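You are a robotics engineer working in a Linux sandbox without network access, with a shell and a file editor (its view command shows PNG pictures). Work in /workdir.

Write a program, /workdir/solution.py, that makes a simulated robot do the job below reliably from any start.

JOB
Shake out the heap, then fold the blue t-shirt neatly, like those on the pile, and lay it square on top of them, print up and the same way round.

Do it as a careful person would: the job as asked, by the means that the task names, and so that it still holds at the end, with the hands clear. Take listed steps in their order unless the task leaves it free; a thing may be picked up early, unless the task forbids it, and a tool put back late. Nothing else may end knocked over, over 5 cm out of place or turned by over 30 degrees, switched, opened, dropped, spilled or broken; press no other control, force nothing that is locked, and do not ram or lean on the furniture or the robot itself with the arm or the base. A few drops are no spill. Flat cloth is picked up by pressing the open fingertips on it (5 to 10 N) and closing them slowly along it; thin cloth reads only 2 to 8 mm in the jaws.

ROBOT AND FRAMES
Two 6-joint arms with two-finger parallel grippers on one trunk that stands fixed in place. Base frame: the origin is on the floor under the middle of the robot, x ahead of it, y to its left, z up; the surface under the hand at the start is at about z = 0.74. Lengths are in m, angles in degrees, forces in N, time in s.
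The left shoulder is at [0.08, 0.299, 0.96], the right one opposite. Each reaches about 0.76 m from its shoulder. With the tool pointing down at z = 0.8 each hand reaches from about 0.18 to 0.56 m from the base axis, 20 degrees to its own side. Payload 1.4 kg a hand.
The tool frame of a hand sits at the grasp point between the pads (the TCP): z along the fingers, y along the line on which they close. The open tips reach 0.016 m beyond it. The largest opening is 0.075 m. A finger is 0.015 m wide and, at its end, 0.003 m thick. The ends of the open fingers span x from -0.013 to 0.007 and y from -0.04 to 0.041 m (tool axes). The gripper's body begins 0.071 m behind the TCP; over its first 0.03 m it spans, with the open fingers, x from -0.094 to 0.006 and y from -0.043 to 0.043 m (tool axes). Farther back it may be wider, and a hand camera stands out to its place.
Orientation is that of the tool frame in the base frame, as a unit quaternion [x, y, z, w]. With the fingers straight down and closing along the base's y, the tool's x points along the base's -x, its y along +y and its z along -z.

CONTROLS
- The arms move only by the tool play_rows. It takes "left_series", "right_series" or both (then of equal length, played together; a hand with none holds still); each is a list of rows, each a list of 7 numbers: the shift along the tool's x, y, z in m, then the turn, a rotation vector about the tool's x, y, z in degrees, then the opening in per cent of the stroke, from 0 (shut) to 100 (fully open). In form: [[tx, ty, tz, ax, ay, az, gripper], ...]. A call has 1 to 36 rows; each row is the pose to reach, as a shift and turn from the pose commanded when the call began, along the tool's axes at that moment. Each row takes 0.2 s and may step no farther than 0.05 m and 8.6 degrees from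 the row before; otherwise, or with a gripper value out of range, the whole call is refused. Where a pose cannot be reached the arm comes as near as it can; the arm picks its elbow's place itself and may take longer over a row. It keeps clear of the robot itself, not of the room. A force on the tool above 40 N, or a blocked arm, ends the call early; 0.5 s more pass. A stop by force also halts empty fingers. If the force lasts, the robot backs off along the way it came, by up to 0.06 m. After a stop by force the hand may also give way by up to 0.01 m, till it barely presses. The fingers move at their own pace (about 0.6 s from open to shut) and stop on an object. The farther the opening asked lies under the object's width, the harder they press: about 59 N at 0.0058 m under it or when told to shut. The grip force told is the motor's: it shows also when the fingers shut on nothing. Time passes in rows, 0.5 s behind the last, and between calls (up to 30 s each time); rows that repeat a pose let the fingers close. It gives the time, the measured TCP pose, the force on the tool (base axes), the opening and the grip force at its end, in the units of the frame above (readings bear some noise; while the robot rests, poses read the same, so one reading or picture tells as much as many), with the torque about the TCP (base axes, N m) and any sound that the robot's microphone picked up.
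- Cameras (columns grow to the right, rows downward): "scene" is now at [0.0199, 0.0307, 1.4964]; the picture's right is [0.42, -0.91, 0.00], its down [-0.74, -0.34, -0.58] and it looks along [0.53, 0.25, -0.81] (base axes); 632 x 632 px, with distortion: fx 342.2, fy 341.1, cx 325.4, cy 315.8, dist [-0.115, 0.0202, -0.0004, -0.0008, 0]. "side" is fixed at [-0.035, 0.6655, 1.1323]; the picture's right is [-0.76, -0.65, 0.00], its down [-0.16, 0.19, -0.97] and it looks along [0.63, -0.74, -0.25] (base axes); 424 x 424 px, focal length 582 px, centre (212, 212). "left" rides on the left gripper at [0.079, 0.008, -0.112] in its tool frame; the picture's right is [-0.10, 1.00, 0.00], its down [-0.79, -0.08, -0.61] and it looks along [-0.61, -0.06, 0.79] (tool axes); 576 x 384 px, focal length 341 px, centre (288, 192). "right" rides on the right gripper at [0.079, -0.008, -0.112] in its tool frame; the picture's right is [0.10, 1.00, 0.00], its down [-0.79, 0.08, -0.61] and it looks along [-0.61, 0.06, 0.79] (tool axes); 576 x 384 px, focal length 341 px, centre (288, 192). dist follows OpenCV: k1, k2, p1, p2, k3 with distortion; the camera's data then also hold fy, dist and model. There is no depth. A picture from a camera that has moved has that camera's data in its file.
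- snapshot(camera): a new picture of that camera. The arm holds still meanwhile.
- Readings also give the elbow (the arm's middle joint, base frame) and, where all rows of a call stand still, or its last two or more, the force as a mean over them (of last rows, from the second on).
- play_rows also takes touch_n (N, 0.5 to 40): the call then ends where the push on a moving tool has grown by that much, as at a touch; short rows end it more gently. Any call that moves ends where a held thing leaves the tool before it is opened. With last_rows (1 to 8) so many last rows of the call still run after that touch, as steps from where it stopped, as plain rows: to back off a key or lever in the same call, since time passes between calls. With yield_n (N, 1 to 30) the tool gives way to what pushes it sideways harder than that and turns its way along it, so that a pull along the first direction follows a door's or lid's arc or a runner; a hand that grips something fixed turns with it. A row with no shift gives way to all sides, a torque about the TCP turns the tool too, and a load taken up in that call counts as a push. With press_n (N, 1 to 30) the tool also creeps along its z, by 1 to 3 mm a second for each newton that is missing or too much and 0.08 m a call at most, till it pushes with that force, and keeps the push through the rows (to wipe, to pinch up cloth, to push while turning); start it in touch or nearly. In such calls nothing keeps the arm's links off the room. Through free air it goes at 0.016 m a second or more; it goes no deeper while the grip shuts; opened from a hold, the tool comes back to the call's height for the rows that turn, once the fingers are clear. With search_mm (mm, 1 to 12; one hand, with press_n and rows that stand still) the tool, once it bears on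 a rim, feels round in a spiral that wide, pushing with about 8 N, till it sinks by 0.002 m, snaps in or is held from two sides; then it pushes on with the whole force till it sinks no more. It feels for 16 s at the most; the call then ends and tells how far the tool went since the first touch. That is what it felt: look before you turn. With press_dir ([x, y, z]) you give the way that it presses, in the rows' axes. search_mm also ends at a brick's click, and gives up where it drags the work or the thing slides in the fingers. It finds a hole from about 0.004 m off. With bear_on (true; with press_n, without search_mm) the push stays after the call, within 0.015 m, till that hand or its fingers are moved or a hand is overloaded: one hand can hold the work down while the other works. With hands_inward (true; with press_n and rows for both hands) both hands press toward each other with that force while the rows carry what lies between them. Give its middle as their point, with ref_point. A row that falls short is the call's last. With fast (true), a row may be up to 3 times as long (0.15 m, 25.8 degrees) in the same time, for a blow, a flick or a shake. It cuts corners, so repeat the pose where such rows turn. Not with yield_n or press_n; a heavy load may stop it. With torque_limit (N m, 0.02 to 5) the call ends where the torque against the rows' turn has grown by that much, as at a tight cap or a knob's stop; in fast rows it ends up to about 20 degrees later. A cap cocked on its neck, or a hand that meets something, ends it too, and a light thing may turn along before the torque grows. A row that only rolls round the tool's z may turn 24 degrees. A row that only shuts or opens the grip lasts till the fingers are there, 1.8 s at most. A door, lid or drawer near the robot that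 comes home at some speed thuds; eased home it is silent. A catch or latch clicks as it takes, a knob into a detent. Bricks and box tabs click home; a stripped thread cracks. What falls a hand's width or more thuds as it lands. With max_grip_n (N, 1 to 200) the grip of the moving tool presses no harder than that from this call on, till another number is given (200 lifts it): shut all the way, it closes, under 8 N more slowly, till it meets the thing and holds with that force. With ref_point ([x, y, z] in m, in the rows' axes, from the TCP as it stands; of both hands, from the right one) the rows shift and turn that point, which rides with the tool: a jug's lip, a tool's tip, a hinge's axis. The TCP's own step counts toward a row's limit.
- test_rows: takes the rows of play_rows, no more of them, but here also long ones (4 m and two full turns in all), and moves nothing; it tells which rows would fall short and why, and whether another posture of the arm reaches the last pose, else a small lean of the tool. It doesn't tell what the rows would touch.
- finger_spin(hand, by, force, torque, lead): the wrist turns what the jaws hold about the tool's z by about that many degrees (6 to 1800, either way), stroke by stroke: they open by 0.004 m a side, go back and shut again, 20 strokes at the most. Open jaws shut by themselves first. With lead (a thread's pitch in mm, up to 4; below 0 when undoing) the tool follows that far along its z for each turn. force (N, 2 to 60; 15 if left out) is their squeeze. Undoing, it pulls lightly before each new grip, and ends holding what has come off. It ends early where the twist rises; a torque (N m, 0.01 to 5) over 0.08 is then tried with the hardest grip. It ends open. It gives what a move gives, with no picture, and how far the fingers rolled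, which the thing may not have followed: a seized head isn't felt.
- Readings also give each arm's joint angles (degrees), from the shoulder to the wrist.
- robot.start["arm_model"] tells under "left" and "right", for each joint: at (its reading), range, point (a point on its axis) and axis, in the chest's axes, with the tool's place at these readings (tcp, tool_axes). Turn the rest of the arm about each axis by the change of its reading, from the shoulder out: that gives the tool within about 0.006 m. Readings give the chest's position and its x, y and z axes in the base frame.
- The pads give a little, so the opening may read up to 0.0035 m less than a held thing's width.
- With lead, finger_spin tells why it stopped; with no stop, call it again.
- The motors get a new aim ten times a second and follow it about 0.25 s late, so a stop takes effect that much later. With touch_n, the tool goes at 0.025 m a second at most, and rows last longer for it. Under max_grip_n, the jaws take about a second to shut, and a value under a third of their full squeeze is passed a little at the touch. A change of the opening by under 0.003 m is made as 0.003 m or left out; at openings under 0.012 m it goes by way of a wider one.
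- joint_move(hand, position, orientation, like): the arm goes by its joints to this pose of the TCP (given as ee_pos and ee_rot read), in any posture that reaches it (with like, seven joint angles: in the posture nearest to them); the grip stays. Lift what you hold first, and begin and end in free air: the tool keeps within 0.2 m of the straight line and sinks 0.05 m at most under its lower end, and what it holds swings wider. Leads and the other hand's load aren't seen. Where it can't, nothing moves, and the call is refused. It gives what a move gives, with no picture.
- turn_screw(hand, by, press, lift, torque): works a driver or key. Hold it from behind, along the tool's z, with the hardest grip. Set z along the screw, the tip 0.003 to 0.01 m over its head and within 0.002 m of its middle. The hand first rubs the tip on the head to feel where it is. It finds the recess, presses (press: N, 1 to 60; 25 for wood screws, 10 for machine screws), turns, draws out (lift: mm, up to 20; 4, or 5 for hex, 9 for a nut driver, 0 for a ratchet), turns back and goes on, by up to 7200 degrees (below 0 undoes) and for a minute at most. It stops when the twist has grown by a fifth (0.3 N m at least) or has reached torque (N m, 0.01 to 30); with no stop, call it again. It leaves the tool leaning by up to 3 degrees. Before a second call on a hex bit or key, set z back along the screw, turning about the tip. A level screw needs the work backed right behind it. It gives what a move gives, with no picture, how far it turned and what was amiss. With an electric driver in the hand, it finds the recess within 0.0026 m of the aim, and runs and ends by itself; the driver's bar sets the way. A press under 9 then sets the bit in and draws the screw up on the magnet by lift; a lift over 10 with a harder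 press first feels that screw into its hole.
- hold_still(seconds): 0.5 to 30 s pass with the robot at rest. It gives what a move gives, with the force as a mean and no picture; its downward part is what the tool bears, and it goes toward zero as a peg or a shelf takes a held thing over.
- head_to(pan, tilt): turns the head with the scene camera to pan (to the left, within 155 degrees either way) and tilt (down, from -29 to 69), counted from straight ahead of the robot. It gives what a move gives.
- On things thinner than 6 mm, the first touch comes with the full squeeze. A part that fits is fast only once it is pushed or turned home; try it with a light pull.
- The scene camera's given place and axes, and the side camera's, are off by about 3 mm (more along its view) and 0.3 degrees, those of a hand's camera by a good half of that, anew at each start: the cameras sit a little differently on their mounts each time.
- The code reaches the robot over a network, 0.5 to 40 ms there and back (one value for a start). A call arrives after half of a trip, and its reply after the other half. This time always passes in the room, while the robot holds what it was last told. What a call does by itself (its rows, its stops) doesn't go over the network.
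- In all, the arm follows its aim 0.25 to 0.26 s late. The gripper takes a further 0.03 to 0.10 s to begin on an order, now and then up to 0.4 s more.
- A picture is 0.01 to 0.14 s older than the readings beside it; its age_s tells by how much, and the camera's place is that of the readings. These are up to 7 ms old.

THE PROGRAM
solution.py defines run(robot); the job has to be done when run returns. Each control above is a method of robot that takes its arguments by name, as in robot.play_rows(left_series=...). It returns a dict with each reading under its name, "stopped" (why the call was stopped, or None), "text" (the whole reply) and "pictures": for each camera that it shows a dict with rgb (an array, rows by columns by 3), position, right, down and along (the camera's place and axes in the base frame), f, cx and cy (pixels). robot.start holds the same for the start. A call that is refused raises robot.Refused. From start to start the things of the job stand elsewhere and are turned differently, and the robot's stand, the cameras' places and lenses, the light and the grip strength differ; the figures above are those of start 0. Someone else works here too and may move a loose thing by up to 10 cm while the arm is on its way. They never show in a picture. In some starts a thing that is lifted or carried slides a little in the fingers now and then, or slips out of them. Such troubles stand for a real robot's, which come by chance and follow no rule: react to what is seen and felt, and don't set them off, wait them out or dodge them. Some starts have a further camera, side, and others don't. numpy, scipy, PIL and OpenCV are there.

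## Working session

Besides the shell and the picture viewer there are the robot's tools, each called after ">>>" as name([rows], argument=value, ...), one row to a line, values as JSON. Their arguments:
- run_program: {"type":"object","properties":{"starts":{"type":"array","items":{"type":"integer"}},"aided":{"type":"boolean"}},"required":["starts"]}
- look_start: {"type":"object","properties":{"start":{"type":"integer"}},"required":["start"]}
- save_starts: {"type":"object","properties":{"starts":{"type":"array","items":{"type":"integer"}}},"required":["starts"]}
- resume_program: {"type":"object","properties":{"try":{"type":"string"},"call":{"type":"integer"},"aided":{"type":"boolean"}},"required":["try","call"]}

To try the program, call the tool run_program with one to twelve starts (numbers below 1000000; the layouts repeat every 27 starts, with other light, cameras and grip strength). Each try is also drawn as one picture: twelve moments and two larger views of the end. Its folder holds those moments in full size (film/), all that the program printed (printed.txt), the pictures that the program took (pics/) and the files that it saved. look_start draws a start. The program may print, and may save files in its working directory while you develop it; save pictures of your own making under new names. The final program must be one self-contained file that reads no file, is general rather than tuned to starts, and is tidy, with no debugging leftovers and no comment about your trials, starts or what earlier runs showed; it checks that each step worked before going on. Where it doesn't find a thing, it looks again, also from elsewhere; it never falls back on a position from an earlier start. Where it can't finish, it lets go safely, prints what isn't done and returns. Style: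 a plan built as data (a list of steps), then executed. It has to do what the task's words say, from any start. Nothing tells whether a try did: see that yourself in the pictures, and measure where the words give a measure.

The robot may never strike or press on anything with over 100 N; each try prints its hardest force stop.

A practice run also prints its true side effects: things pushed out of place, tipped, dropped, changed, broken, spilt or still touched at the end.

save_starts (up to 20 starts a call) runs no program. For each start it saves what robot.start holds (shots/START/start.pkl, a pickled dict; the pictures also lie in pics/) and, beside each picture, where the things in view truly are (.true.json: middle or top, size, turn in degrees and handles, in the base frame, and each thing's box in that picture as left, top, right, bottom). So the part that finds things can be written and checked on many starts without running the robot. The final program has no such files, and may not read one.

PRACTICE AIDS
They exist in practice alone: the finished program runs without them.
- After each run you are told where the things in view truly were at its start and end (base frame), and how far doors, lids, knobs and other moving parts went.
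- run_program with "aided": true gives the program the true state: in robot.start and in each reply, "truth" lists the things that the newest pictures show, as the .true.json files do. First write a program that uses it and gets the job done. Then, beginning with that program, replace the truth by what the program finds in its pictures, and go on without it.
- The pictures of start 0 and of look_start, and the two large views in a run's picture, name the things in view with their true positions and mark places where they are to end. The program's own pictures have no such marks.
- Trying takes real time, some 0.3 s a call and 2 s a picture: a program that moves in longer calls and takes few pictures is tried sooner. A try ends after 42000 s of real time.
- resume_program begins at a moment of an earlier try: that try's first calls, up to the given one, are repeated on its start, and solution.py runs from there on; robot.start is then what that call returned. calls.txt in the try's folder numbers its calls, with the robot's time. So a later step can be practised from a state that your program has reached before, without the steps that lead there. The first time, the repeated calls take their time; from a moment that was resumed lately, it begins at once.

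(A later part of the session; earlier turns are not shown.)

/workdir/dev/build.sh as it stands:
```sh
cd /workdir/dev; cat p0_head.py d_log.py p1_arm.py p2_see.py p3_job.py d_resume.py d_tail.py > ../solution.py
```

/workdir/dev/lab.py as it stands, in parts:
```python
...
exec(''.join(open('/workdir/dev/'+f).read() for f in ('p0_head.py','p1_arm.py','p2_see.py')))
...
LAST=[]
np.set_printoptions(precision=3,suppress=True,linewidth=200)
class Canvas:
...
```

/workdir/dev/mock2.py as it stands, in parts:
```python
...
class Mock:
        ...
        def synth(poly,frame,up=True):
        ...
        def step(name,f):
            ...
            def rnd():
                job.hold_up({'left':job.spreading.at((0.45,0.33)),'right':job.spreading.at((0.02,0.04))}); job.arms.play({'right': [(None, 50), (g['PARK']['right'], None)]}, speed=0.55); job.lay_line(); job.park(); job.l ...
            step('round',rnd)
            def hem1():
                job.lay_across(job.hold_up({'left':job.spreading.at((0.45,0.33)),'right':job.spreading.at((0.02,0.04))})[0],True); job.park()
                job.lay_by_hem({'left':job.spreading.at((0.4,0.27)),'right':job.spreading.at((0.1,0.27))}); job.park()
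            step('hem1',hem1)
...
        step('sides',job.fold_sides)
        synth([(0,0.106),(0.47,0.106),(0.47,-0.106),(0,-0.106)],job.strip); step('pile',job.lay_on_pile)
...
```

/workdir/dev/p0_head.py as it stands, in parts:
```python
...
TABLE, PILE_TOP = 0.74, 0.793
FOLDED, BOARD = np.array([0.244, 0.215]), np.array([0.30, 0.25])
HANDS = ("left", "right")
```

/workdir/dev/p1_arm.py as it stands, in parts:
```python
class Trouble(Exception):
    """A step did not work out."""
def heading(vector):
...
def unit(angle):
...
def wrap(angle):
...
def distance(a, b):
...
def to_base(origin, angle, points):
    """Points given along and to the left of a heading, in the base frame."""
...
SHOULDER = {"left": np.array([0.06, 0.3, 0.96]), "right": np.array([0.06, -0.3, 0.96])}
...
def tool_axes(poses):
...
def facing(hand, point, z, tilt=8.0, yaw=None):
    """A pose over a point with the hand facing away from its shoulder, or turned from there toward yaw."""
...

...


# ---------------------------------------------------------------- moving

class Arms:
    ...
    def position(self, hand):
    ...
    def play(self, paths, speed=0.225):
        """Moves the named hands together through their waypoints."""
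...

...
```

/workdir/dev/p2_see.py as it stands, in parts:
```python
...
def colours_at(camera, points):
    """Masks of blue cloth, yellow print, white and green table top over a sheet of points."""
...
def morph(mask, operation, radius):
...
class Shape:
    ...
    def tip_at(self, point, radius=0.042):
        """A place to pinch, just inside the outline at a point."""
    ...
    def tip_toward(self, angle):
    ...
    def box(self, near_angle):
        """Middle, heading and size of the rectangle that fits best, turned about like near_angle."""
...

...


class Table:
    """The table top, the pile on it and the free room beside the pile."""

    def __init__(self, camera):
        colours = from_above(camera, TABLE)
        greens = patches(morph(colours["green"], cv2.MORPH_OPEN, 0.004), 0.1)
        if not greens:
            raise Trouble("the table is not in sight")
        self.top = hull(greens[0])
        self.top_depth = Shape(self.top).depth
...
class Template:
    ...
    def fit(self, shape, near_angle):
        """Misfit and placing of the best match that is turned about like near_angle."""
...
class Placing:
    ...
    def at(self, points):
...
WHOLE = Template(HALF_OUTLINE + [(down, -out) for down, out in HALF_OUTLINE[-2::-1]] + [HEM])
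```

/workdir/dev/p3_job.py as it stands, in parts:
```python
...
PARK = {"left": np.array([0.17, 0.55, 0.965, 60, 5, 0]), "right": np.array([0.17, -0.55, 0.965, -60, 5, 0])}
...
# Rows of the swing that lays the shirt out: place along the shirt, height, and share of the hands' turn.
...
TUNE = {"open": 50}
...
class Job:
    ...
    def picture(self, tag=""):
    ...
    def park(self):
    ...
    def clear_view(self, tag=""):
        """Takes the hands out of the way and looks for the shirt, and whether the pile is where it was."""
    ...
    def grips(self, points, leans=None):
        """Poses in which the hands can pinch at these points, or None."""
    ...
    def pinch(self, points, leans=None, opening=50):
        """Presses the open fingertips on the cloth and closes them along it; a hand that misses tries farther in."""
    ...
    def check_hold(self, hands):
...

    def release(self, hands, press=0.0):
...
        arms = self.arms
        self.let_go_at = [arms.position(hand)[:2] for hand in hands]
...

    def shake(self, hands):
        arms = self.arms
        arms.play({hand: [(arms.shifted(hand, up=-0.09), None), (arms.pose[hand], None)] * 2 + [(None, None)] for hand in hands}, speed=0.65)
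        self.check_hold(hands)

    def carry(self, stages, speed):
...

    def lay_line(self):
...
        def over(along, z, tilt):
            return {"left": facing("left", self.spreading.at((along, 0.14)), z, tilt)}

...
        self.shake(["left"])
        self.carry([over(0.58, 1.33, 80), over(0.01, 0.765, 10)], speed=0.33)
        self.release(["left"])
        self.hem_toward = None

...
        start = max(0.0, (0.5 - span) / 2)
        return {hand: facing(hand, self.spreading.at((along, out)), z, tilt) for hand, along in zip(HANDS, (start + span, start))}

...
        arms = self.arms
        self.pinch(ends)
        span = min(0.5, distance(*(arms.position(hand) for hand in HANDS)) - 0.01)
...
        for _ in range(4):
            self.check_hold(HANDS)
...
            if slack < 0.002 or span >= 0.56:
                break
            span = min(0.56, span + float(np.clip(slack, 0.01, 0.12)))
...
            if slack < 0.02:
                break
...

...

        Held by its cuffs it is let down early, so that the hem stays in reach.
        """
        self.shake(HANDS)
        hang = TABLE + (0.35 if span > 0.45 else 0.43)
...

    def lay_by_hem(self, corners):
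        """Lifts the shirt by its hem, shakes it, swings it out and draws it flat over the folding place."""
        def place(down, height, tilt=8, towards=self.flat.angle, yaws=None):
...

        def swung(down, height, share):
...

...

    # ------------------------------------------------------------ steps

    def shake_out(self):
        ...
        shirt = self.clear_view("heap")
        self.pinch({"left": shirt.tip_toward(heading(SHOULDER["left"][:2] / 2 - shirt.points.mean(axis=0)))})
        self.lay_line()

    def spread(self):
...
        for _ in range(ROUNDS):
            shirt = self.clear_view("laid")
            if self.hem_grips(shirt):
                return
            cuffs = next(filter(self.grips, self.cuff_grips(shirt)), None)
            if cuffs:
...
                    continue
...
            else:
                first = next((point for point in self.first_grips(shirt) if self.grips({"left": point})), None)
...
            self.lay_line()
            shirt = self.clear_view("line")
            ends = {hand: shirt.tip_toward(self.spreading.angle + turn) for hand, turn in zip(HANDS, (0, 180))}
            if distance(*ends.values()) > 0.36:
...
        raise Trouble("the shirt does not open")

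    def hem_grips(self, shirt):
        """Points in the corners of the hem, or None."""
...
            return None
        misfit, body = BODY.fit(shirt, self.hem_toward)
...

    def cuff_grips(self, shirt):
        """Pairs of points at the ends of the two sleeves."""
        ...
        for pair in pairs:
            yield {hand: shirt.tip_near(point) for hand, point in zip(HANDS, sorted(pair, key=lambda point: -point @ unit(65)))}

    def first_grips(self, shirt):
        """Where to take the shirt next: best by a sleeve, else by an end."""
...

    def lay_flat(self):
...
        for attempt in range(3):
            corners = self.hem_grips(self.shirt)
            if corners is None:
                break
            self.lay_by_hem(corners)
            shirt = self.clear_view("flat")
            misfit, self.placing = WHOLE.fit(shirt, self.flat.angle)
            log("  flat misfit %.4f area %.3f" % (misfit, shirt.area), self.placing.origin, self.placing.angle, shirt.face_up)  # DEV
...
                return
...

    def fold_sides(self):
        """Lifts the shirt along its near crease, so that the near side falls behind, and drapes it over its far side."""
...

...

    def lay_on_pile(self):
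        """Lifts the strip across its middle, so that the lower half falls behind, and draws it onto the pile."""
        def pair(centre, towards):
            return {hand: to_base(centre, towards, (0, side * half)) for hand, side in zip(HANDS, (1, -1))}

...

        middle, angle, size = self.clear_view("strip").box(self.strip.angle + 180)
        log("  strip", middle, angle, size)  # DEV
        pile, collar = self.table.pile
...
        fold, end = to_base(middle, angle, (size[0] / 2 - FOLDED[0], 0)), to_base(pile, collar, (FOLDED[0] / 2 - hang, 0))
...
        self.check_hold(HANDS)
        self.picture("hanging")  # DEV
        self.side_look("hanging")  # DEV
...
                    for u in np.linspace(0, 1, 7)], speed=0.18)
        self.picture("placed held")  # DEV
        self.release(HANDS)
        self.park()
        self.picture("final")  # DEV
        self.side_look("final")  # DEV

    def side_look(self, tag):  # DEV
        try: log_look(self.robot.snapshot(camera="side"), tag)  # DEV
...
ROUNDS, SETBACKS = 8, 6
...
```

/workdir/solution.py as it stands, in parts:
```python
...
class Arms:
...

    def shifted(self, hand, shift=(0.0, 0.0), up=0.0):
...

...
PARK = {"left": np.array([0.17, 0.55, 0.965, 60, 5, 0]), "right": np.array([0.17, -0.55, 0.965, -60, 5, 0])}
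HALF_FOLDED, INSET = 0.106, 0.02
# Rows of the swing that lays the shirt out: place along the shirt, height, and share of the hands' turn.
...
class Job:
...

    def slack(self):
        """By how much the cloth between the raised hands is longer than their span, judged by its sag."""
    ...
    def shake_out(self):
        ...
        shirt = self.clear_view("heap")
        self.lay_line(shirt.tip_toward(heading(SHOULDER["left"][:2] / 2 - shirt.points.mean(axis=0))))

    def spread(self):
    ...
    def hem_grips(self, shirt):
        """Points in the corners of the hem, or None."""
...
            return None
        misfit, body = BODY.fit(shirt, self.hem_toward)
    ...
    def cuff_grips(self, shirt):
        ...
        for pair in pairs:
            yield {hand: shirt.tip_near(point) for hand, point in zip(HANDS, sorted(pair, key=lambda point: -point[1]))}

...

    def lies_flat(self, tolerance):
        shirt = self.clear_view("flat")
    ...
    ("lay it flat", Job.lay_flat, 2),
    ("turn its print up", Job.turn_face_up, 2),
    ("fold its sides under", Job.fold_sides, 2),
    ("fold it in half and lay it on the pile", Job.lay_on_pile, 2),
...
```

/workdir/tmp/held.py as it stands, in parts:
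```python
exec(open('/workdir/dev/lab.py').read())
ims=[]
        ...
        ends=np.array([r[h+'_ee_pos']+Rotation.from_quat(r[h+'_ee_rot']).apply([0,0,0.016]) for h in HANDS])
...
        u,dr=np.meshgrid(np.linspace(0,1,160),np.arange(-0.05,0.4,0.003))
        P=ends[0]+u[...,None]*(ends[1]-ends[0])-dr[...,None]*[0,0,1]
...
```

View /workdir/tmp/a.jpg

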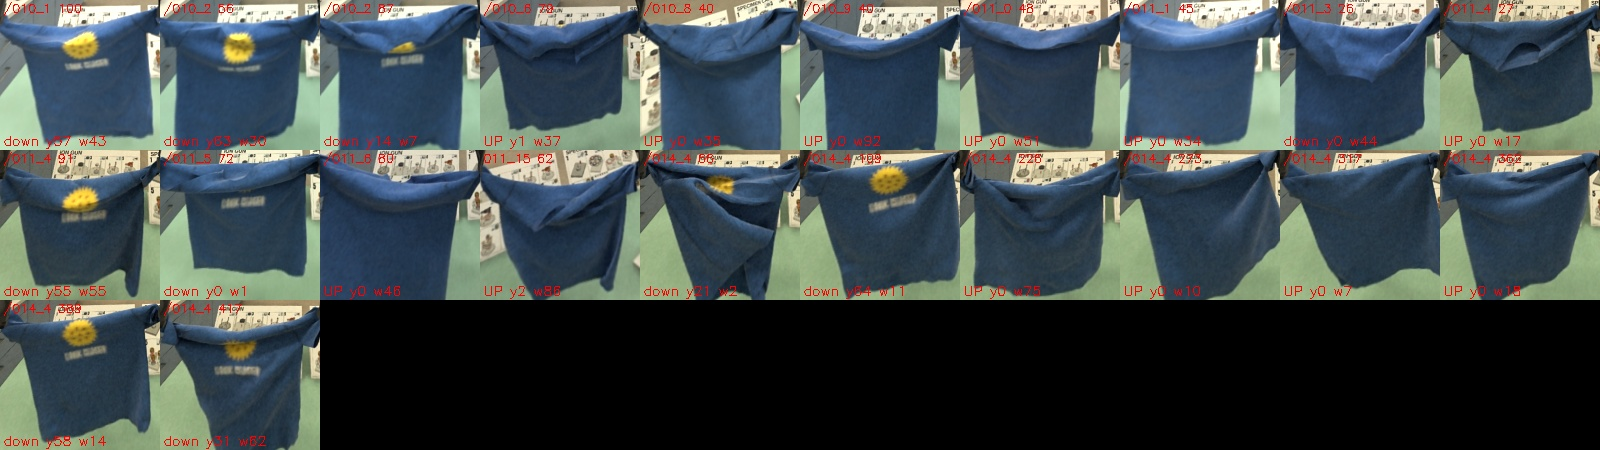

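```bash
cd /workdir && python3 - <<'E'
s=open('dev/p1_arm.py').read()
s=s.replace('''# ---------------------------------------------------------------- moving
''','''def leaning(hand, point, z, lean, yaw):
    """A pose over a point with the fingers leaning away from the shoulder and their ridge along yaw."""
    along, left = math.sin(math.radians(lean)) * unit(heading(point - SHOULDER[hand][:2]) - yaw)
    return np.array([*point, z, yaw, math.degrees(math.asin(along)), heading([math.cos(math.radians(lean)), left])])


# ---------------------------------------------------------------- moving
''')
s=s.replace('''    def shifted(self, hand, shift=(0.0, 0.0), up=0.0):
        return self.pose[hand] + [shift[0], shift[1], up, 0, 0, 0]''','''    def shifted(self, hand, up=0.0, back=0.0):
        """The hand's pose, raised and drawn back along the fingers."""
        return self.pose[hand] + [*([0, 0, up] - back * tool_axes(self.pose[hand])[:, 2]), 0, 0, 0]''')
open('dev/p1_arm.py','w').write(s)

s=open('dev/p3_job.py').read()
a=s.index("    def release("); b=s.index("    def shake(")
s=s[:a]+'''    def release(self, hands, press=0.0):
        """Opens the fingers, smoothing the pinched cloth out if they press on it, and draws them off it."""
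        arms = self.arms
        self.let_go_at = [arms.position(hand)[:2] for hand in hands]
        arms.play({hand: [(arms.shifted(hand, up=-press), None), (None, 50), (arms.shifted(hand, back=0.025), None),
                          (arms.shifted(hand, up=0.025, back=0.045), None)] for hand in hands})

'''+s[b:]
a=s.index("    def lay_line("); b=s.index("    def lay_by_hem(")
s=s[:a]+'''    def lay_line(self):
        """Lifts the shirt with the left hand, shakes it and lays it down at full length, the held point to the right."""
        def over(along, z, tilt):
            return {"left": facing("left", self.spreading.at((along, 0.14)), z, tilt)}

        lift = max(0.0, 0.87 - self.arms.pose["left"][2])
        self.carry([{"left": self.arms.shifted("left", up=lift)}, over(0.46, 1.36, 80)], speed=0.5)
        self.shake(["left"])
        self.carry([over(0.58, 1.33, 80), over(0.01, 0.765, 10)], speed=0.33)
        self.release(["left"])
        self.hem_toward = None

    def across(self, span, out=0.22, z=1.2, tilt=70):
        start = max(0.0, (0.5 - span) / 2)
        return {hand: facing(hand, self.spreading.at((along, out)), z, tilt) for hand, along in zip(HANDS, (start + span, start))}

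    def hold_up(self, ends):
        """Lifts the shirt by two ends and pulls it taut; returns the span, and whether its print faces the robot."""
        arms = self.arms
        self.pinch(ends)
        span = min(0.5, distance(*(arms.position(hand) for hand in HANDS)) - 0.01)
        self.carry([{hand: arms.shifted(hand, up=0.1) for hand in HANDS}, self.across(span)], speed=0.4)
        for _ in range(4):
            self.check_hold(HANDS)
            slack, shows_print = hanging(self.picture("held"), *(arms.position(hand) for hand in HANDS))
            log("  span %.3f slack %.3f" % (span, slack), shows_print)  # DEV
            if slack < 0.002 or span >= 0.56:
                break
            span = min(0.56, span + float(np.clip(slack, 0.01, 0.12)))
            self.carry([self.across(span)], speed=0.225)
            if slack < 0.02:
                break
        return span, shows_print

    def lay_across(self, span, by_cuffs=False):
        """Shakes the held shirt and draws it over the table toward the robot.

        Held by its cuffs it is let down early, so that the hem stays in reach.
        """
        self.shake(HANDS)
        hang = TABLE + (0.35 if span > 0.45 else 0.43)
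        landing = (0.0, TABLE + 0.16, 35) if by_cuffs else (0.07, 0.8, 20)
        self.carry([self.across(span, *row) for row in ((0.44, hang + 0.06, 80), (0.43, hang - 0.02, 75), landing, (0.0, 0.752, 8))], speed=0.3)
        self.release(HANDS)
        self.hem_toward = self.spreading.angle - 90

'''+s[b:]
a=s.index("    def slack("); b=s.index("    # ------------------------------------------------------------ steps")
s=s[:a]+s[b:]
s=s.replace('''        self.lay_line(shirt.tip_toward(heading(SHOULDER["left"][:2] / 2 - shirt.points.mean(axis=0))))
''','''        self.pinch({"left": shirt.tip_toward(heading(SHOULDER["left"][:2] / 2 - shirt.points.mean(axis=0)))})
        self.lay_line()
''')
a=s.index("    def spread("); b=s.index("    def hem_grips(")
s=s[:a]+'''    def spread(self):
        """Lays the shirt out by one end after another till it lies on its back with both corners of its hem open."""
        for _ in range(ROUNDS):
            shirt = self.clear_view("laid")
            if self.hem_grips(shirt):
                return
            cuffs = next(filter(self.grips, self.cuff_grips(shirt)), None)
            if cuffs:
                span, shows_print = self.hold_up(cuffs)
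                if not shows_print:
                    self.lay_across(span, by_cuffs=True)
                    continue
                # It would land on its face, so the left hand's cuff has to go over to the right.
                self.arms.play({"right": [(None, 50), (PARK["right"], None)]}, speed=0.55)
            else:
                first = next((point for point in self.first_grips(shirt) if self.grips({"left": point})), None)
                self.pinch({"left": shirt.tip_at(shirt.points.mean(axis=0), 0.2) if first is None else first})
            self.lay_line()
            shirt = self.clear_view("line")
            ends = {hand: shirt.tip_toward(self.spreading.angle + turn) for hand, turn in zip(HANDS, (0, 180))}
            if distance(*ends.values()) > 0.36:
                self.lay_across(self.hold_up(ends)[0])
        raise Trouble("the shirt does not open")

'''+s[b:]
s=s.replace('''        if self.hem_toward is None or shirt.area < 0.085:
            return None''','''        if self.hem_toward is None or shirt.area < 0.085 or (self.hem_toward == self.flat.angle and not shirt.face_up):
            return None''')
s=s.replace("sorted(pair, key=lambda point: -point[1])","sorted(pair, key=lambda point: -point @ unit(65))")
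a=s.index("    def lies_flat("); b=s.index("    def fold_sides(")
s=s[:a]+'''    def lay_flat(self):
        """Lays the shirt out by its hem till it lies flat on its back."""
        for attempt in range(3):
            corners = self.hem_grips(self.shirt)
            if corners is None:
                break
            self.lay_by_hem(corners)
            shirt = self.clear_view("flat")
            misfit, self.placing = WHOLE.fit(shirt, self.flat.angle)
            log("  flat misfit %.4f area %.3f" % (misfit, shirt.area), self.placing.origin, self.placing.angle, shirt.face_up)  # DEV
            if shirt.face_up and misfit < 0.008 + 0.001 * attempt:
                return
        raise Trouble("the shirt does not lie flat on its back")

'''+s[b:]
s=s.replace('''    ("turn its print up", Job.turn_face_up, 2),\n''','')
a=s.index("    def lay_on_pile("); b=s.index("    def side_look(")
s=s[:a]+'''    def lay_on_pile(self):
        """Lifts the strip across its middle, so that the lower half falls behind, and draws it onto the pile."""
        def pair(centre, towards):
            return {hand: to_base(centre, towards, (0, side * half)) for hand, side in zip(HANDS, (1, -1))}

        def stage(centre, towards, z, lean):
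            return {hand: leaning(hand, point, z, lean, towards - 90) for hand, point in pair(centre, towards).items()}

        middle, angle, size = self.clear_view("strip").box(self.strip.angle + 180)
        log("  strip", middle, angle, size)  # DEV
        pile, collar = self.table.pile
        half, hang = max(size[1] / 2 - INSET, 0.08), FOLDED[0] - 0.015
        fold, end = to_base(middle, angle, (size[0] / 2 - FOLDED[0], 0)), to_base(pile, collar, (FOLDED[0] / 2 - hang, 0))
        self.pinch(pair(fold, angle), {"left": (angle - 90, 35), "right": (angle - 72, 25)}, TUNE["open"])
        beyond, high = end + hang * unit(collar), PILE_TOP + hang + 0.04
        self.carry([stage(fold, angle, TABLE + 0.12, 45)]
                   + [stage(fold + share * (beyond - fold), angle + min(1, 1.5 * share) * wrap(collar - angle), high, 65)
                      for share in np.linspace(0, 1, 4)], speed=0.225)
        self.check_hold(HANDS)
        self.picture("hanging")  # DEV
        self.side_look("hanging")  # DEV
        self.carry([stage(beyond + u * (end - beyond), collar, PILE_TOP + 0.02 + (hang - 0.01) * (1 - u**1.5), 65 - 23 * u)
                    for u in np.linspace(0, 1, 7)], speed=0.18)
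        self.picture("placed held")  # DEV
        self.release(HANDS)
        self.park()
        self.picture("final")  # DEV
        self.side_look("final")  # DEV

'''+s[b:]
s=s.replace("HALF_FOLDED, INSET = 0.106, 0.02","HALF_FOLDED, INSET = 0.106, 0.018")
open('dev/p3_job.py','w').write(s)

s=open('dev/p2_see.py').read()
s=s.replace('''class Table:
''','''def hanging(camera, left, right):
    """For cloth that hangs between two points: by how much it is longer than their span, and whether it shows print."""
    share, drop = np.meshgrid(np.linspace(0, 1, 161), np.arange(-0.05, 0.35, 0.003))
    colours = colours_at(camera, left + share[..., None] * (right - left) - drop[..., None] * [0, 0, 1])
    span, sag = distance(left, right), drop[np.argmax((colours["blue"] | colours["yellow"])[:, 80]), 0]
    cloth = morph(colours["blue"], cv2.MORPH_OPEN, 0.002)
    ink = ndimage.binary_fill_holes(cloth) & ~cloth & (np.abs(share - 0.5) < 0.25) & (drop > sag + 0.015)
    log("  ink", ink.sum())  # DEV
    return math.hypot(span, 2 * max(sag, 0)) - span, ink.sum() > 60


class Table:
''')
open('dev/p2_see.py','w').write(s)
s=open('dev/lab.py').read().replace("np.set_printoptions","def log(*a): LAST[:]=a\nLAST=[]\nnp.set_printoptions",1); open('dev/lab.py','w').write(s)
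s=open('tmp/held.py').read().replace("        u,dr=","        print('UP' if c[2,1]>c[3,1] else 'down',hanging(cam,*ends),LAST)\n        u,dr="); open('tmp/held.py','w').write(s)
s=open('dev/mock2.py').read()
s=s.replace("job.lay_line(job.spreading.at((0.42,0.33))); job.park(); job.lay_across({'left':job.spreading.at((0.5,0.14)),'right':job.spreading.at((0.03,0.14))})",
 "job.hold_up({'left':job.spreading.at((0.45,0.33)),'right':job.spreading.at((0.02,0.04))}); job.arms.play({'right': [(None, 50), (g['PARK']['right'], None)]}, speed=0.55); job.lay_line(); job.park(); job.lay_across(job.hold_up({'left':job.spreading.at((0.5,0.14)),'right':job.spreading.at((0.03,0.14))})[0])")
s=s.replace("job.lay_across({'left':job.spreading.at((0.45,0.33)),'right':job.spreading.at((0.02,0.04))},True)","job.lay_across(job.hold_up({'left':job.spreading.at((0.45,0.33)),'right':job.spreading.at((0.02,0.04))})[0],True)")
s=s.replace("synth(full,job.flat,False); job.lies_flat(0.01); synth(full,job.flat,True)\n        step('turn',job.turn_face_up); ","job.shirt=synth(full,job.flat,True); job.placing=job.flat\n        ")
open('dev/mock2.py','w').write(s)
E
python3 tmp/held.py; sh dev/build.sh; python3 dev/mock2.py 0 12 all
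```

```text
down (0.003347475411344669, np.True_) ['  ink', np.int64(1147)]
down (0.0015215599068006957, np.True_) ['  ink', np.int64(1132)]
down (0.00020794610021390714, np.True_) ['  ink', np.int64(639)]
UP (0.0021445005502581105, np.False_) ['  ink', np.int64(0)]
UP (0.0034115605065919152, np.False_) ['  ink', np.int64(0)]
UP (0.019444878854437297, np.False_) ['  ink', np.int64(0)]
UP (0.007953193786090385, np.False_) ['  ink', np.int64(0)]
UP (0.006099814416241411, np.False_) ['  ink', np.int64(0)]
down (0.005242209823463517, np.False_) ['  ink', np.int64(0)]
UP (0.0007758914001863015, np.False_) ['  ink', np.int64(12)]
down (0.0062300275125634075, np.True_) ['  ink', np.int64(1191)]
down (0.0, np.True_) ['  ink', np.int64(436)]
UP (0.009270282792965767, np.False_) ['  ink', np.int64(0)]
UP (0.015505015316993553, np.False_) ['  ink', np.int64(1)]
down (7.315101634858268e-05, np.True_) ['  ink', np.int64(495)]
down (0.0, np.True_) ['  ink', np.int64(440)]
UP (0.014606330918755628, np.False_) ['  ink', np.int64(11)]
UP (0.000255808060288909, np.False_) ['  ink', np.int64(0)]
UP (7.570854051225373e-05, np.False_) ['  ink', np.int64(0)]
UP (0.0012183022529124732, np.False_) ['  ink', np.int64(0)]
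down (0.00043266197241564885, np.False_) ['  ink', np.int64(0)]
down (0.009547828774305378, np.True_) ['  ink', np.int64(943)]
22
2 survey ok 2s cpu0.4 d0 a6 g35 | 2 shake ok 12s cpu0.2 d0 a3 g35 | 2 round ok 31s cpu0.2 d0 a15 g35 | 2 hem1 ok 30s cpu0.3 d24 a57 g34 | 2 sides ok 13s cpu0.1 d0 a0 g35 | 2 pile ok 26s cpu0.5 d12 a52 g35 | strip [0.41 0.34] -94.0 pile [ 0.43 -0.33] -22.815671156488502
3 survey ok 2s cpu0.4 d0 a0 g35 | 3 shake ok 12s cpu0.2 d0 a3 g35 | 3 round ok 31s cpu0.3 d0 a18 g35 | 3 hem1 ok 31s cpu0.5 d30 a53 g35 | 3 sides ok 13s cpu0.2 d0 a0 g35 | 3 pile ok 23s cpu0.4 d0 a19 g35 | strip [0.4  0.37] -90.0 pile [ 0.49 -0.27] 12.0306503988792
5 survey ok 2s cpu0.4 d0 a6 g35 | 5 shake ok 12s cpu0.2 d0 a3 g35 | 5 round ok 31s cpu0.3 d0 a15 g35 | 5 hem1 ok 30s cpu0.4 d18 a49 g35 | 5 sides ok 13s cpu0.2 d0 a0 g35 | 5 pile ok 23s cpu0.4 d0 a39 g35 | strip [0.4  0.38] -94.0 pile [ 0.4  -0.28] -0.3589796305149813
6 survey ok 2s cpu0.4 d0 a9 g35 | 6 shake ok 12s cpu0.3 d0 a3 g35 | 6 round ok 31s cpu0.4 d0 a15 g35 | 6 hem1 ok 30s cpu0.5 d24 a62 g34 | 6 sides ok 13s cpu0.2 d0 a0 g35 | 6 pile ok 25s cpu0.6 d6 a59 g34 | strip [0.42 0.34] -96.0 pile [ 0.44 -0.33] -18.8152612094442
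11 survey ok 2s cpu0.4 d0 a0 g35 | 11 shake ok 12s cpu0.3 d0 a0 g35 | 11 round ok 31s cpu0.5 d0 a15 g35 | 11 hem1 ok 30s cpu0.5 d24 a53 g35 | 11 sides ok 13s cpu0.2 d0 a6 g35 | 11 pile ok 24s cpu0.5 d0 a40 g34 | strip [0.39 0.37] -92.0 pile [ 0.44 -0.29] 8.914726905340094
16 survey ok 2s cpu0.4 d0 a6 g35 | 16 shake ok 12s cpu0.3 d0 a3 g35 | 16 round ok 31s cpu0.5 d0 a15 g35 | 16 hem1 ok 30s cpu0.7 d24 a53 g35 | 16 sides ok 13s cpu0.3 d0 a0 g35 | 16 pile ok 21s cpu0.6 d0 a32 g35 | strip [0.4  0.38] -92.0 pile [ 0.5  -0.26] 25.633639258664175
18 survey ok 2s cpu0.5 d0 a0 g35 | 18 shake ok 12s cpu0.4 d0 a0 g35 | 18 round ok 31s cpu0.7 d0 a15 g35 | 18 hem1 ok 30s cpu0.7 d24 a49 g35 | 18 sides ok 13s cpu0.3 d0 a6 g35 | 18 pile ok 24s cpu0.6 d0 a40 g34 | strip [0.39 0.37] -92.0 pile [ 0.39 -0.29] 1.2300381512243583
13 survey ok 2s cpu0.4 d0 a6 g35 | 13 shake ok 12s cpu0.4 d0 a3 g35 | 13 round ok 33s cpu0.9 d36 a33 g35 | 13 hem1 ok 32s cpu0.8 d36 a40 g35 | 13 sides ok 13s cpu0.3 d0 a0 g35 | 13 pile ok 24s cpu1.3 d60 a75 g34 | strip [0.37 0.37] -76.0 pile [ 0.73 -0.14] 44.92286289548358
15 survey ok 2s cpu0.4 d0 a0 g35 | 15 shake ok 12s cpu0.4 d0 a3 g35 | 15 round ok 33s cpu1.0 d30 a33 g35 | 15 hem1 ok 32s cpu0.9 d30 a38 g33 | 15 sides ok 13s cpu0.3 d0 a0 g35 | 15 pile ok 23s cpu2.1 d66 a73 g33 | strip [0.37 0.37] -76.0 pile [ 0.74 -0.14] 58.69307855659859
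23 survey ok 2s cpu0.5 d0 a0 g35 | 23 shake ok 12s cpu0.5 d0 a0 g35 | 23 round ok 33s cpu1.1 d24 a30 g35 | 23 hem1 ok 31s cpu1.0 d24 a35 g35 | 23 sides ok 13s cpu0.4 d0 a8 g35 | 23 pile ok 23s cpu1.4 d66 a47 g34 | strip [0.34 0.4 ] -76.0 pile [ 0.72 -0.09] 34.8329011195664
25 survey ok 2s cpu0.5 d0 a9 g35 | 25 shake ok 12s cpu0.5 d0 a3 g35 | 25 round ok 34s cpu1.2 d30 a33 g35 | 25 hem1 ok 31s cpu1.0 d30 a35 g35 | 25 sides ok 13s cpu0.4 d0 a6 g35 | 25 pile ok 22s cpu1.4 d48 a72 g28 | strip [0.36 0.38] -76.0 pile [ 0.71 -0.13] 52.28005957313385
8 survey ok 2s cpu0.5 d0 a6 g35 | 8 shake ok 12s cpu0.6 d0 a3 g35 | 8 round ok 33s cpu1.3 d30 a33 g35 | 8 hem1 ok 32s cpu1.1 d30 a38 g33 | 8 sides ok 13s cpu0.4 d0 a6 g35 | 8 pile ok 23s cpu1.2 d42 a44 g35 | strip [0.35 0.39] -76.0 pile [ 0.71 -0.13] 34.47215503209367
```

```bash
cd /workdir && python3 - <<'E'
s=open('dev/p2_see.py').read()
s=s.replace("ink = ndimage.binary_fill_holes(cloth) & ~cloth & (np.abs","ink = (ndimage.binary_fill_holes(cloth) & ~cloth | colours[\"yellow\"]) & (np.abs")
open('dev/p2_see.py','w').write(s)
E
python3 tmp/held.py | awk '{print $1,$NF}' | tr '\n' ' '; sh dev/build.sh; python3 dev/mock2.py 0 1 pile;  python3 dev/mock2.py 2 3 pile
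```

```text
down np.int64(1147)] down np.int64(1132)] down np.int64(639)] UP np.int64(0)] UP np.int64(0)] UP np.int64(0)] UP np.int64(0)] UP np.int64(0)] down np.int64(0)] UP np.int64(12)] down np.int64(1191)] down np.int64(436)] UP np.int64(0)] UP np.int64(1)] down np.int64(495)] down np.int64(1112)] UP np.int64(11)] UP np.int64(0)] UP np.int64(0)] UP np.int64(0)] down np.int64(569)] down np.int64(943)] 22 22 2 survey ok 2s cpu0.4 d0 a6 g35 | 2 sides ok 13s cpu0.1 d0 a0 g35 | 2 pile ok 26s cpu0.5 d12 a52 g35 | 
    l [ 0.3   0.1   0.73 -4.   35.    0.  ] [  0.   0.   0. -18. -18.   0.] 0.035
    l [ 0.24  0.33  0.91 19.   12.5   0.  ] [ 0.  0.  0.  6. -9.  0.] 0.442
    l [ 0.25  0.27  0.89  8.75 14.38  0.  ] [ 0.  0.  0.  6. -6.  0.] 0.308
    l [   0.58   -0.29    1.06 -112.82   23.31   62.6 ] [-0.008  0.009  0.    24.    42.    18.   ] 0.111
    l [   0.58   -0.29    1.03 -112.82   23.31   62.6 ] [-0.004  0.005  0.    18.    36.    18.   ] 0.108
    l [   0.54   -0.28    1.02 -112.82   23.57   58.25] [ 0.  0.  0. -6.  0. 12.] 0.079
    r [   0.3    -0.37    0.81 -112.82   -4.79   41.78] [  0.   0.   0.   6.   0. -12.] 0.077
strip [0.41 0.34] -94.0 pile [ 0.43 -0.33] -22.815671156488502
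5 survey ok 2s cpu0.4 d0 a6 g35 | 5 sides ok 13s cpu0.1 d0 a0 g35 | 5 pile ok 23s cpu0.3 d0 a39 g35 | 
    r [  0.22  -0.29   0.92  21.11   5.   -11.11] [ 0.  0.  0.  0. -6.  6.] 0.435
    l [ 0.29  0.14  0.73 -4.   35.    0.  ] [  0.   0.   0. -36. -15.   0.] 0.036
    l [ 0.23  0.35  0.91 10.   14.    0.  ] [  0.   0.   0.   0. -15.   0.] 0.439
    l [ 0.24  0.3   0.89 -2.5  16.25  0.  ] [  0.   0.   0.   0. -18.   0.] 0.295
    l [  0.26   0.24   0.88 -15.    18.5    0.  ] [  0.   0.   0.   0. -15.   0.] 0.164
    r [  0.29  -0.37   0.81 -90.36  10.52  40.9 ] [  0.   0.   0.   0. -12.  -6.] 0.091
    l [ 0.22  0.23  0.93 -6.83 19.27  9.46] [ 0.  0.  0.  6. -6.  0.] 0.395
    l [ 0.21  0.31  0.94  9.88 15.7   7.1 ] [  0.   0.   0.   6. -12.   0.] 0.461
strip [0.4  0.38] -94.0 pile [ 0.4  -0.28] -0.3589796305149813
```

>>> run_program(starts=[0,1,2,3,4,5,6,7,9,10,11,13], aided=true)

```text
start 0: the program ran to its end; ended at 149 s after 84 calls; force stops 0; side effects: none; picture: runs/016_start0/film.png
truly, at the start (base frame, m): blue t-shirt middle [0.52, 0.261, 0.775], its own corners (two of the hem, then the upper outer ends) [[0.525, 0.341, 0.742], [0.543, 0.266, 0.741], [0.422, 0.244, 0.741], [0.593, 0.322, 0.743]], the middle of its top edge [0.467, 0.17, 0.741], 17% lying open; folded blue t-shirt middle [0.491, -0.302, 0.783], turned -86.0 degrees; folded blue t-shirt middle [0.485, -0.297, 0.762], turned -89.0 degrees
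truly, at the end (base frame, m): blue t-shirt middle [0.511, -0.329, 0.802], its own corners (two of the hem, then the upper outer ends) [[0.571, -0.223, 0.799], [0.611, -0.371, 0.786], [0.633, -0.441, 0.743], [0.553, -0.298, 0.811]], the middle of its top edge [0.623, -0.309, 0.769], 32% lying open; folded blue t-shirt middle [0.491, -0.302, 0.783], turned -86.0 degrees; folded blue t-shirt middle [0.485, -0.297, 0.762], turned -89.0 degrees; shirt board middle [0.481, -0.301, 0.746], turned -87.0 degrees

start 1: the program ran to its end; ended at 179 s after 87 calls; force stops 0; side effects: open day tee is still touched; picture: runs/016_start1/film.png
truly, at the start (base frame, m): blue t-shirt middle [0.448, 0.26, 0.777], its own corners (two of the hem, then the upper outer ends) [[0.38, 0.248, 0.742], [0.425, 0.277, 0.742], [0.559, 0.27, 0.741], [0.434, 0.197, 0.745]], the middle of its top edge [0.482, 0.253, 0.797], 16% lying open; folded blue t-shirt middle [0.435, -0.306, 0.783], turned -104.0 degrees; folded blue t-shirt middle [0.431, -0.3, 0.762], turned -107.0 degrees; shirt board middle [0.426, -0.303, 0.746], turned -105.0 degrees
truly, at the end (base frame, m): blue t-shirt middle [0.529, 0.204, 1.062], its own corners (two of the hem, then the upper outer ends) [[0.522, -0.059, 1.168], [0.528, 0.05, 0.912], [0.475, 0.395, 0.993], [0.564, 0.187, 0.921]], the middle of its top edge [0.564, 0.388, 1.121], 18% lying open

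start 2: the program ran to its end; ended at 181 s after 88 calls; force stops 0; side effects: none; picture: runs/016_start2/film.png
truly, at the start (base frame, m): blue t-shirt middle [0.448, 0.26, 0.777], its own corners (two of the hem, then the upper outer ends) [[0.38, 0.248, 0.742], [0.425, 0.277, 0.742], [0.559, 0.27, 0.741], [0.434, 0.197, 0.745]], the middle of its top edge [0.482, 0.253, 0.797], 16% lying open; folded blue t-shirt middle [0.433, -0.323, 0.783], turned -113.0 degrees; folded blue t-shirt middle [0.429, -0.316, 0.762], turned -116.0 degrees; shirt board middle [0.423, -0.318, 0.746], turned -114.0 degrees
truly, at the end (base frame, m): blue t-shirt middle [0.388, 0.181, 0.749], its own corners (two of the hem, then the upper outer ends) [[0.333, 0.425, 0.748], [0.351, 0.277, 0.742], [0.288, -0.072, 0.758], [0.591, 0.306, 0.749]], the middle of its top edge [0.494, 0.037, 0.742], 56% lying open; folded blue t-shirt middle [0.433, -0.323, 0.783], turned -113.0 degrees; folded blue t-shirt middle [0.429, -0.316, 0.762], turned -116.0 degrees; shirt board middle [0.423, -0.318, 0.746], turned -114.0 degrees

start 3: the program ran to its end; ended at 178 s after 90 calls; force stops 1, the hardest at 42 N; side effects: none; picture: runs/016_start3/film.png
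truly, at the start (base frame, m): blue t-shirt middle [0.498, 0.26, 0.777], its own corners (two of the hem, then the upper outer ends) [[0.43, 0.248, 0.742], [0.475, 0.278, 0.742], [0.609, 0.27, 0.741], [0.484, 0.197, 0.745]], the middle of its top edge [0.532, 0.253, 0.797], 16% lying open; folded blue t-shirt middle [0.489, -0.269, 0.783], turned -79.0 degrees; folded blue t-shirt middle [0.482, -0.264, 0.762], turned -81.0 degrees; shirt board middle [0.478, -0.269, 0.746], turned -80.0 degrees
truly, at the end (base frame, m): blue t-shirt middle [0.404, 0.146, 0.749], its own corners (two of the hem, then the upper outer ends) [[0.375, -0.095, 0.742], [0.417, -0.108, 0.742], [0.451, 0.254, 0.741], [0.435, 0.277, 0.757]], the middle of its top edge [0.434, 0.361, 0.748], 42% lying open
Not done: fold it in half and lay it on the pile (stopped in row 9 (left hand): the force on the tool passed its limit at 42 N (the readings are from after the stop); the commanded pose is now the measured one).

start 4: the program ran to its end; ended at 176 s after 90 calls; force stops 0; side effects: none; picture: runs/016_start4/film.png
truly, at the start (base frame, m): blue t-shirt middle [0.47, 0.261, 0.775], its own corners (two of the hem, then the upper outer ends) [[0.475, 0.341, 0.742], [0.493, 0.266, 0.741], [0.372, 0.244, 0.741], [0.543, 0.322, 0.743]], the middle of its top edge [0.417, 0.17, 0.741], 17% lying open; folded blue t-shirt middle [0.392, -0.326, 0.783], turned -91.0 degrees; folded blue t-shirt middle [0.386, -0.32, 0.762], turned -93.0 degrees; shirt board middle [0.381, -0.324, 0.746], turned -92.0 degrees
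truly, at the end (base frame, m): blue t-shirt middle [0.457, 0.082, 0.745], its own corners (two of the hem, then the upper outer ends) [[0.606, -0.168, 0.742], [0.272, -0.147, 0.742], [0.23, 0.238, 0.749], [0.621, 0.207, 0.752]], the middle of its top edge [0.465, 0.254, 0.742], 86% lying open; folded blue t-shirt middle [0.392, -0.326, 0.783], turned -91.0 degrees; folded blue t-shirt middle [0.386, -0.32, 0.762], turned -93.0 degrees; shirt board middle [0.381, -0.324, 0.746], turned -92.0 degrees

start 5: the program ran to its end; ended at 138 s after 68 calls; force stops 1, the hardest at 54 N; side effects: none; picture: runs/016_start5/film.png
truly, at the start (base frame, m): blue t-shirt middle [0.47, 0.261, 0.775], its own corners (two of the hem, then the upper outer ends) [[0.475, 0.342, 0.742], [0.493, 0.266, 0.741], [0.372, 0.244, 0.741], [0.543, 0.322, 0.743]], the middle of its top edge [0.417, 0.17, 0.741], 17% lying open; folded blue t-shirt middle [0.4, -0.28, 0.783], turned -92.0 degrees; folded blue t-shirt middle [0.394, -0.275, 0.762], turned -94.0 degrees; shirt board middle [0.389, -0.279, 0.746], turned -93.0 degrees
truly, at the end (base frame, m): blue t-shirt middle [0.376, 0.133, 0.748], its own corners (two of the hem, then the upper outer ends) [[0.316, -0.118, 0.742], [0.377, -0.103, 0.741], [0.376, 0.263, 0.742], [0.431, 0.254, 0.745]], the middle of its top edge [0.38, 0.344, 0.742], 43% lying open; folded blue t-shirt middle [0.4, -0.28, 0.783], turned -92.0 degrees; folded blue t-shirt middle [0.394, -0.275, 0.762], turned -94.0 degrees; shirt board middle [0.389, -0.279, 0.746], turned -93.0 degrees
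Not done: fold it in half and lay it on the pile (stopped in row 7 (left hand): the force on the tool passed its limit at 54 N (the readings are from after the stop); the commanded pose is now the measured one).

start 6: the program ran to its end; ended at 183 s after 101 calls; force stops 0; side effects: none; picture: runs/016_start6/film.png
truly, at the start (base frame, m): blue t-shirt middle [0.47, 0.261, 0.775], its own corners (two of the hem, then the upper outer ends) [[0.475, 0.341, 0.742], [0.493, 0.266, 0.741], [0.372, 0.244, 0.741], [0.543, 0.322, 0.743]], the middle of its top edge [0.417, 0.17, 0.741], 17% lying open; folded blue t-shirt middle [0.441, -0.328, 0.783], turned -109.0 degrees
truly, at the end (base frame, m): blue t-shirt middle [0.44, -0.345, 0.808], its own corners (two of the hem, then the upper outer ends) [[0.562, -0.248, 0.796], [0.491, -0.413, 0.796], [0.468, -0.443, 0.797], [0.525, -0.32, 0.804]], the middle of its top edge [0.549, -0.402, 0.789], 31% lying open; folded blue t-shirt middle [0.441, -0.328, 0.783], turned -109.0 degrees; folded blue t-shirt middle [0.437, -0.321, 0.762], turned -111.0 degrees; shirt board middle [0.431, -0.323, 0.746], turned -110.0 degrees

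start 7: the program ran to its end; ended at 141 s after 74 calls; force stops 0; side effects: none; picture: runs/016_start7/film.png
truly, at the start (base frame, m): blue t-shirt middle [0.52, 0.311, 0.775], its own corners (two of the hem, then the upper outer ends) [[0.525, 0.392, 0.742], [0.543, 0.316, 0.741], [0.422, 0.294, 0.741], [0.593, 0.372, 0.743]], the middle of its top edge [0.467, 0.22, 0.741], 17% lying open; folded blue t-shirt middle [0.476, -0.274, 0.783], turned -79.0 degrees; folded blue t-shirt middle [0.469, -0.27, 0.762], turned -82.0 degrees; shirt board middle [0.465, -0.275, 0.746], turned -80.0 degrees
truly, at the end (base frame, m): blue t-shirt middle [0.489, -0.29, 0.802], its own corners (two of the hem, then the upper outer ends) [[0.532, -0.153, 0.8], [0.562, -0.337, 0.795], [0.564, -0.419, 0.741], [0.536, -0.25, 0.809]], the middle of its top edge [0.6, -0.234, 0.779], 33% lying open; folded blue t-shirt middle [0.476, -0.274, 0.783], turned -79.0 degrees; folded blue t-shirt middle [0.469, -0.27, 0.762], turned -82.0 degrees; shirt board middle [0.465, -0.275, 0.746], turned -80.0 degrees

start 9: the program ran to its end; ended at 242 s after 124 calls; force stops 0; side effects: none; picture: runs/016_start9/film.png
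truly, at the start (base frame, m): blue t-shirt middle [0.472, 0.28, 0.777], its own corners (two of the hem, then the upper outer ends) [[0.54, 0.292, 0.742], [0.495, 0.262, 0.742], [0.361, 0.27, 0.741], [0.486, 0.343, 0.745]], the middle of its top edge [0.438, 0.287, 0.797], 17% lying open; folded blue t-shirt middle [0.409, -0.284, 0.783], turned -98.0 degrees; folded blue t-shirt middle [0.403, -0.278, 0.762], turned -101.0 degrees; shirt board middle [0.398, -0.282, 0.746], turned -100.0 degrees
truly, at the end (base frame, m): blue t-shirt middle [0.43, -0.296, 0.806], its own corners (two of the hem, then the upper outer ends) [[0.466, -0.21, 0.803], [0.484, -0.371, 0.797], [0.537, -0.376, 0.762], [0.494, -0.261, 0.795]], the middle of its top edge [0.546, -0.275, 0.763], 30% lying open; folded blue t-shirt middle [0.408, -0.286, 0.783], turned -98.0 degrees; folded blue t-shirt middle [0.403, -0.279, 0.762], turned -101.0 degrees; shirt board middle [0.398, -0.283, 0.746], turned -100.0 degrees

start 10: the program ran to its end; ended at 194 s after 106 calls; force stops 1, the hardest at 58 N; side effects: none; picture: runs/016_start10/film.png
truly, at the start (base frame, m): blue t-shirt middle [0.448, 0.31, 0.777], its own corners (two of the hem, then the upper outer ends) [[0.38, 0.298, 0.742], [0.425, 0.328, 0.742], [0.559, 0.32, 0.741], [0.434, 0.247, 0.745]], the middle of its top edge [0.482, 0.303, 0.797], 16% lying open; folded blue t-shirt middle [0.401, -0.295, 0.783], turned -94.0 degrees; folded blue t-shirt middle [0.395, -0.288, 0.762], turned -97.0 degrees; shirt board middle [0.39, -0.292, 0.746], turned -95.0 degrees
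truly, at the end (base frame, m): blue t-shirt middle [0.379, 0.129, 0.749], its own corners (two of the hem, then the upper outer ends) [[0.335, -0.112, 0.742], [0.404, -0.134, 0.742], [0.42, 0.242, 0.741], [0.395, 0.29, 0.747]], the middle of its top edge [0.427, 0.341, 0.744], 44% lying open; folded blue t-shirt middle [0.401, -0.295, 0.783], turned -94.0 degrees; folded blue t-shirt middle [0.395, -0.288, 0.762], turned -97.0 degrees; shirt board middle [0.39, -0.292, 0.746], turned -95.0 degrees
Not done: fold it in half and lay it on the pile (stopped in row 5 (left hand): the force on the tool passed its limit at 58 N (the readings are from after the stop) (hand on the robot's body); the commanded pose is now the measured one).

start 11: the program ran to its end; ended at 134 s after 75 calls; force stops 1, the hardest at 66 N; side effects: none; picture: runs/016_start11/film.png
truly, at the start (base frame, m): blue t-shirt middle [0.448, 0.31, 0.777], its own corners (two of the hem, then the upper outer ends) [[0.38, 0.298, 0.742], [0.425, 0.328, 0.742], [0.559, 0.32, 0.741], [0.434, 0.247, 0.745]], the middle of its top edge [0.482, 0.303, 0.797], 16% lying open; folded blue t-shirt middle [0.44, -0.289, 0.783], turned -81.0 degrees; folded blue t-shirt middle [0.433, -0.285, 0.762], turned -84.0 degrees; shirt board middle [0.429, -0.29, 0.746], turned -83.0 degrees
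truly, at the end (base frame, m): blue t-shirt middle [0.371, 0.14, 0.751], its own corners (two of the hem, then the upper outer ends) [[0.304, -0.114, 0.742], [0.346, -0.1, 0.742], [0.404, 0.27, 0.741], [0.406, 0.248, 0.752]], the middle of its top edge [0.395, 0.351, 0.744], 40% lying open; folded blue t-shirt middle [0.44, -0.289, 0.783], turned -81.0 degrees; folded blue t-shirt middle [0.433, -0.285, 0.762], turned -84.0 degrees; shirt board middle [0.429, -0.29, 0.746], turned -83.0 degrees
Not done: fold it in half and lay it on the pile (stopped in row 5 (left hand): the force on the tool passed its limit at 66 N (the readings are from after the stop); the commanded pose is now the measured one).

start 13: the program ran to its end; ended at 176 s after 97 calls; force stops 0; side effects: none; picture: runs/016_start13/film.png
truly, at the start (base frame, m): blue t-shirt middle [0.383, 0.284, 0.777], its own corners (two of the hem, then the upper outer ends) [[0.423, 0.341, 0.742], [0.412, 0.288, 0.742], [0.312, 0.199, 0.741], [0.348, 0.339, 0.745]], the middle of its top edge [0.355, 0.265, 0.797], 17% lying open
truly, at the end (base frame, m): blue t-shirt middle [0.431, 0.19, 0.745], its own corners (two of the hem, then the upper outer ends) [[0.672, 0.039, 0.742], [0.396, -0.107, 0.752], [0.207, 0.223, 0.741], [0.6, 0.393, 0.747]], the middle of its top edge [0.334, 0.383, 0.742], 93% lying open
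```

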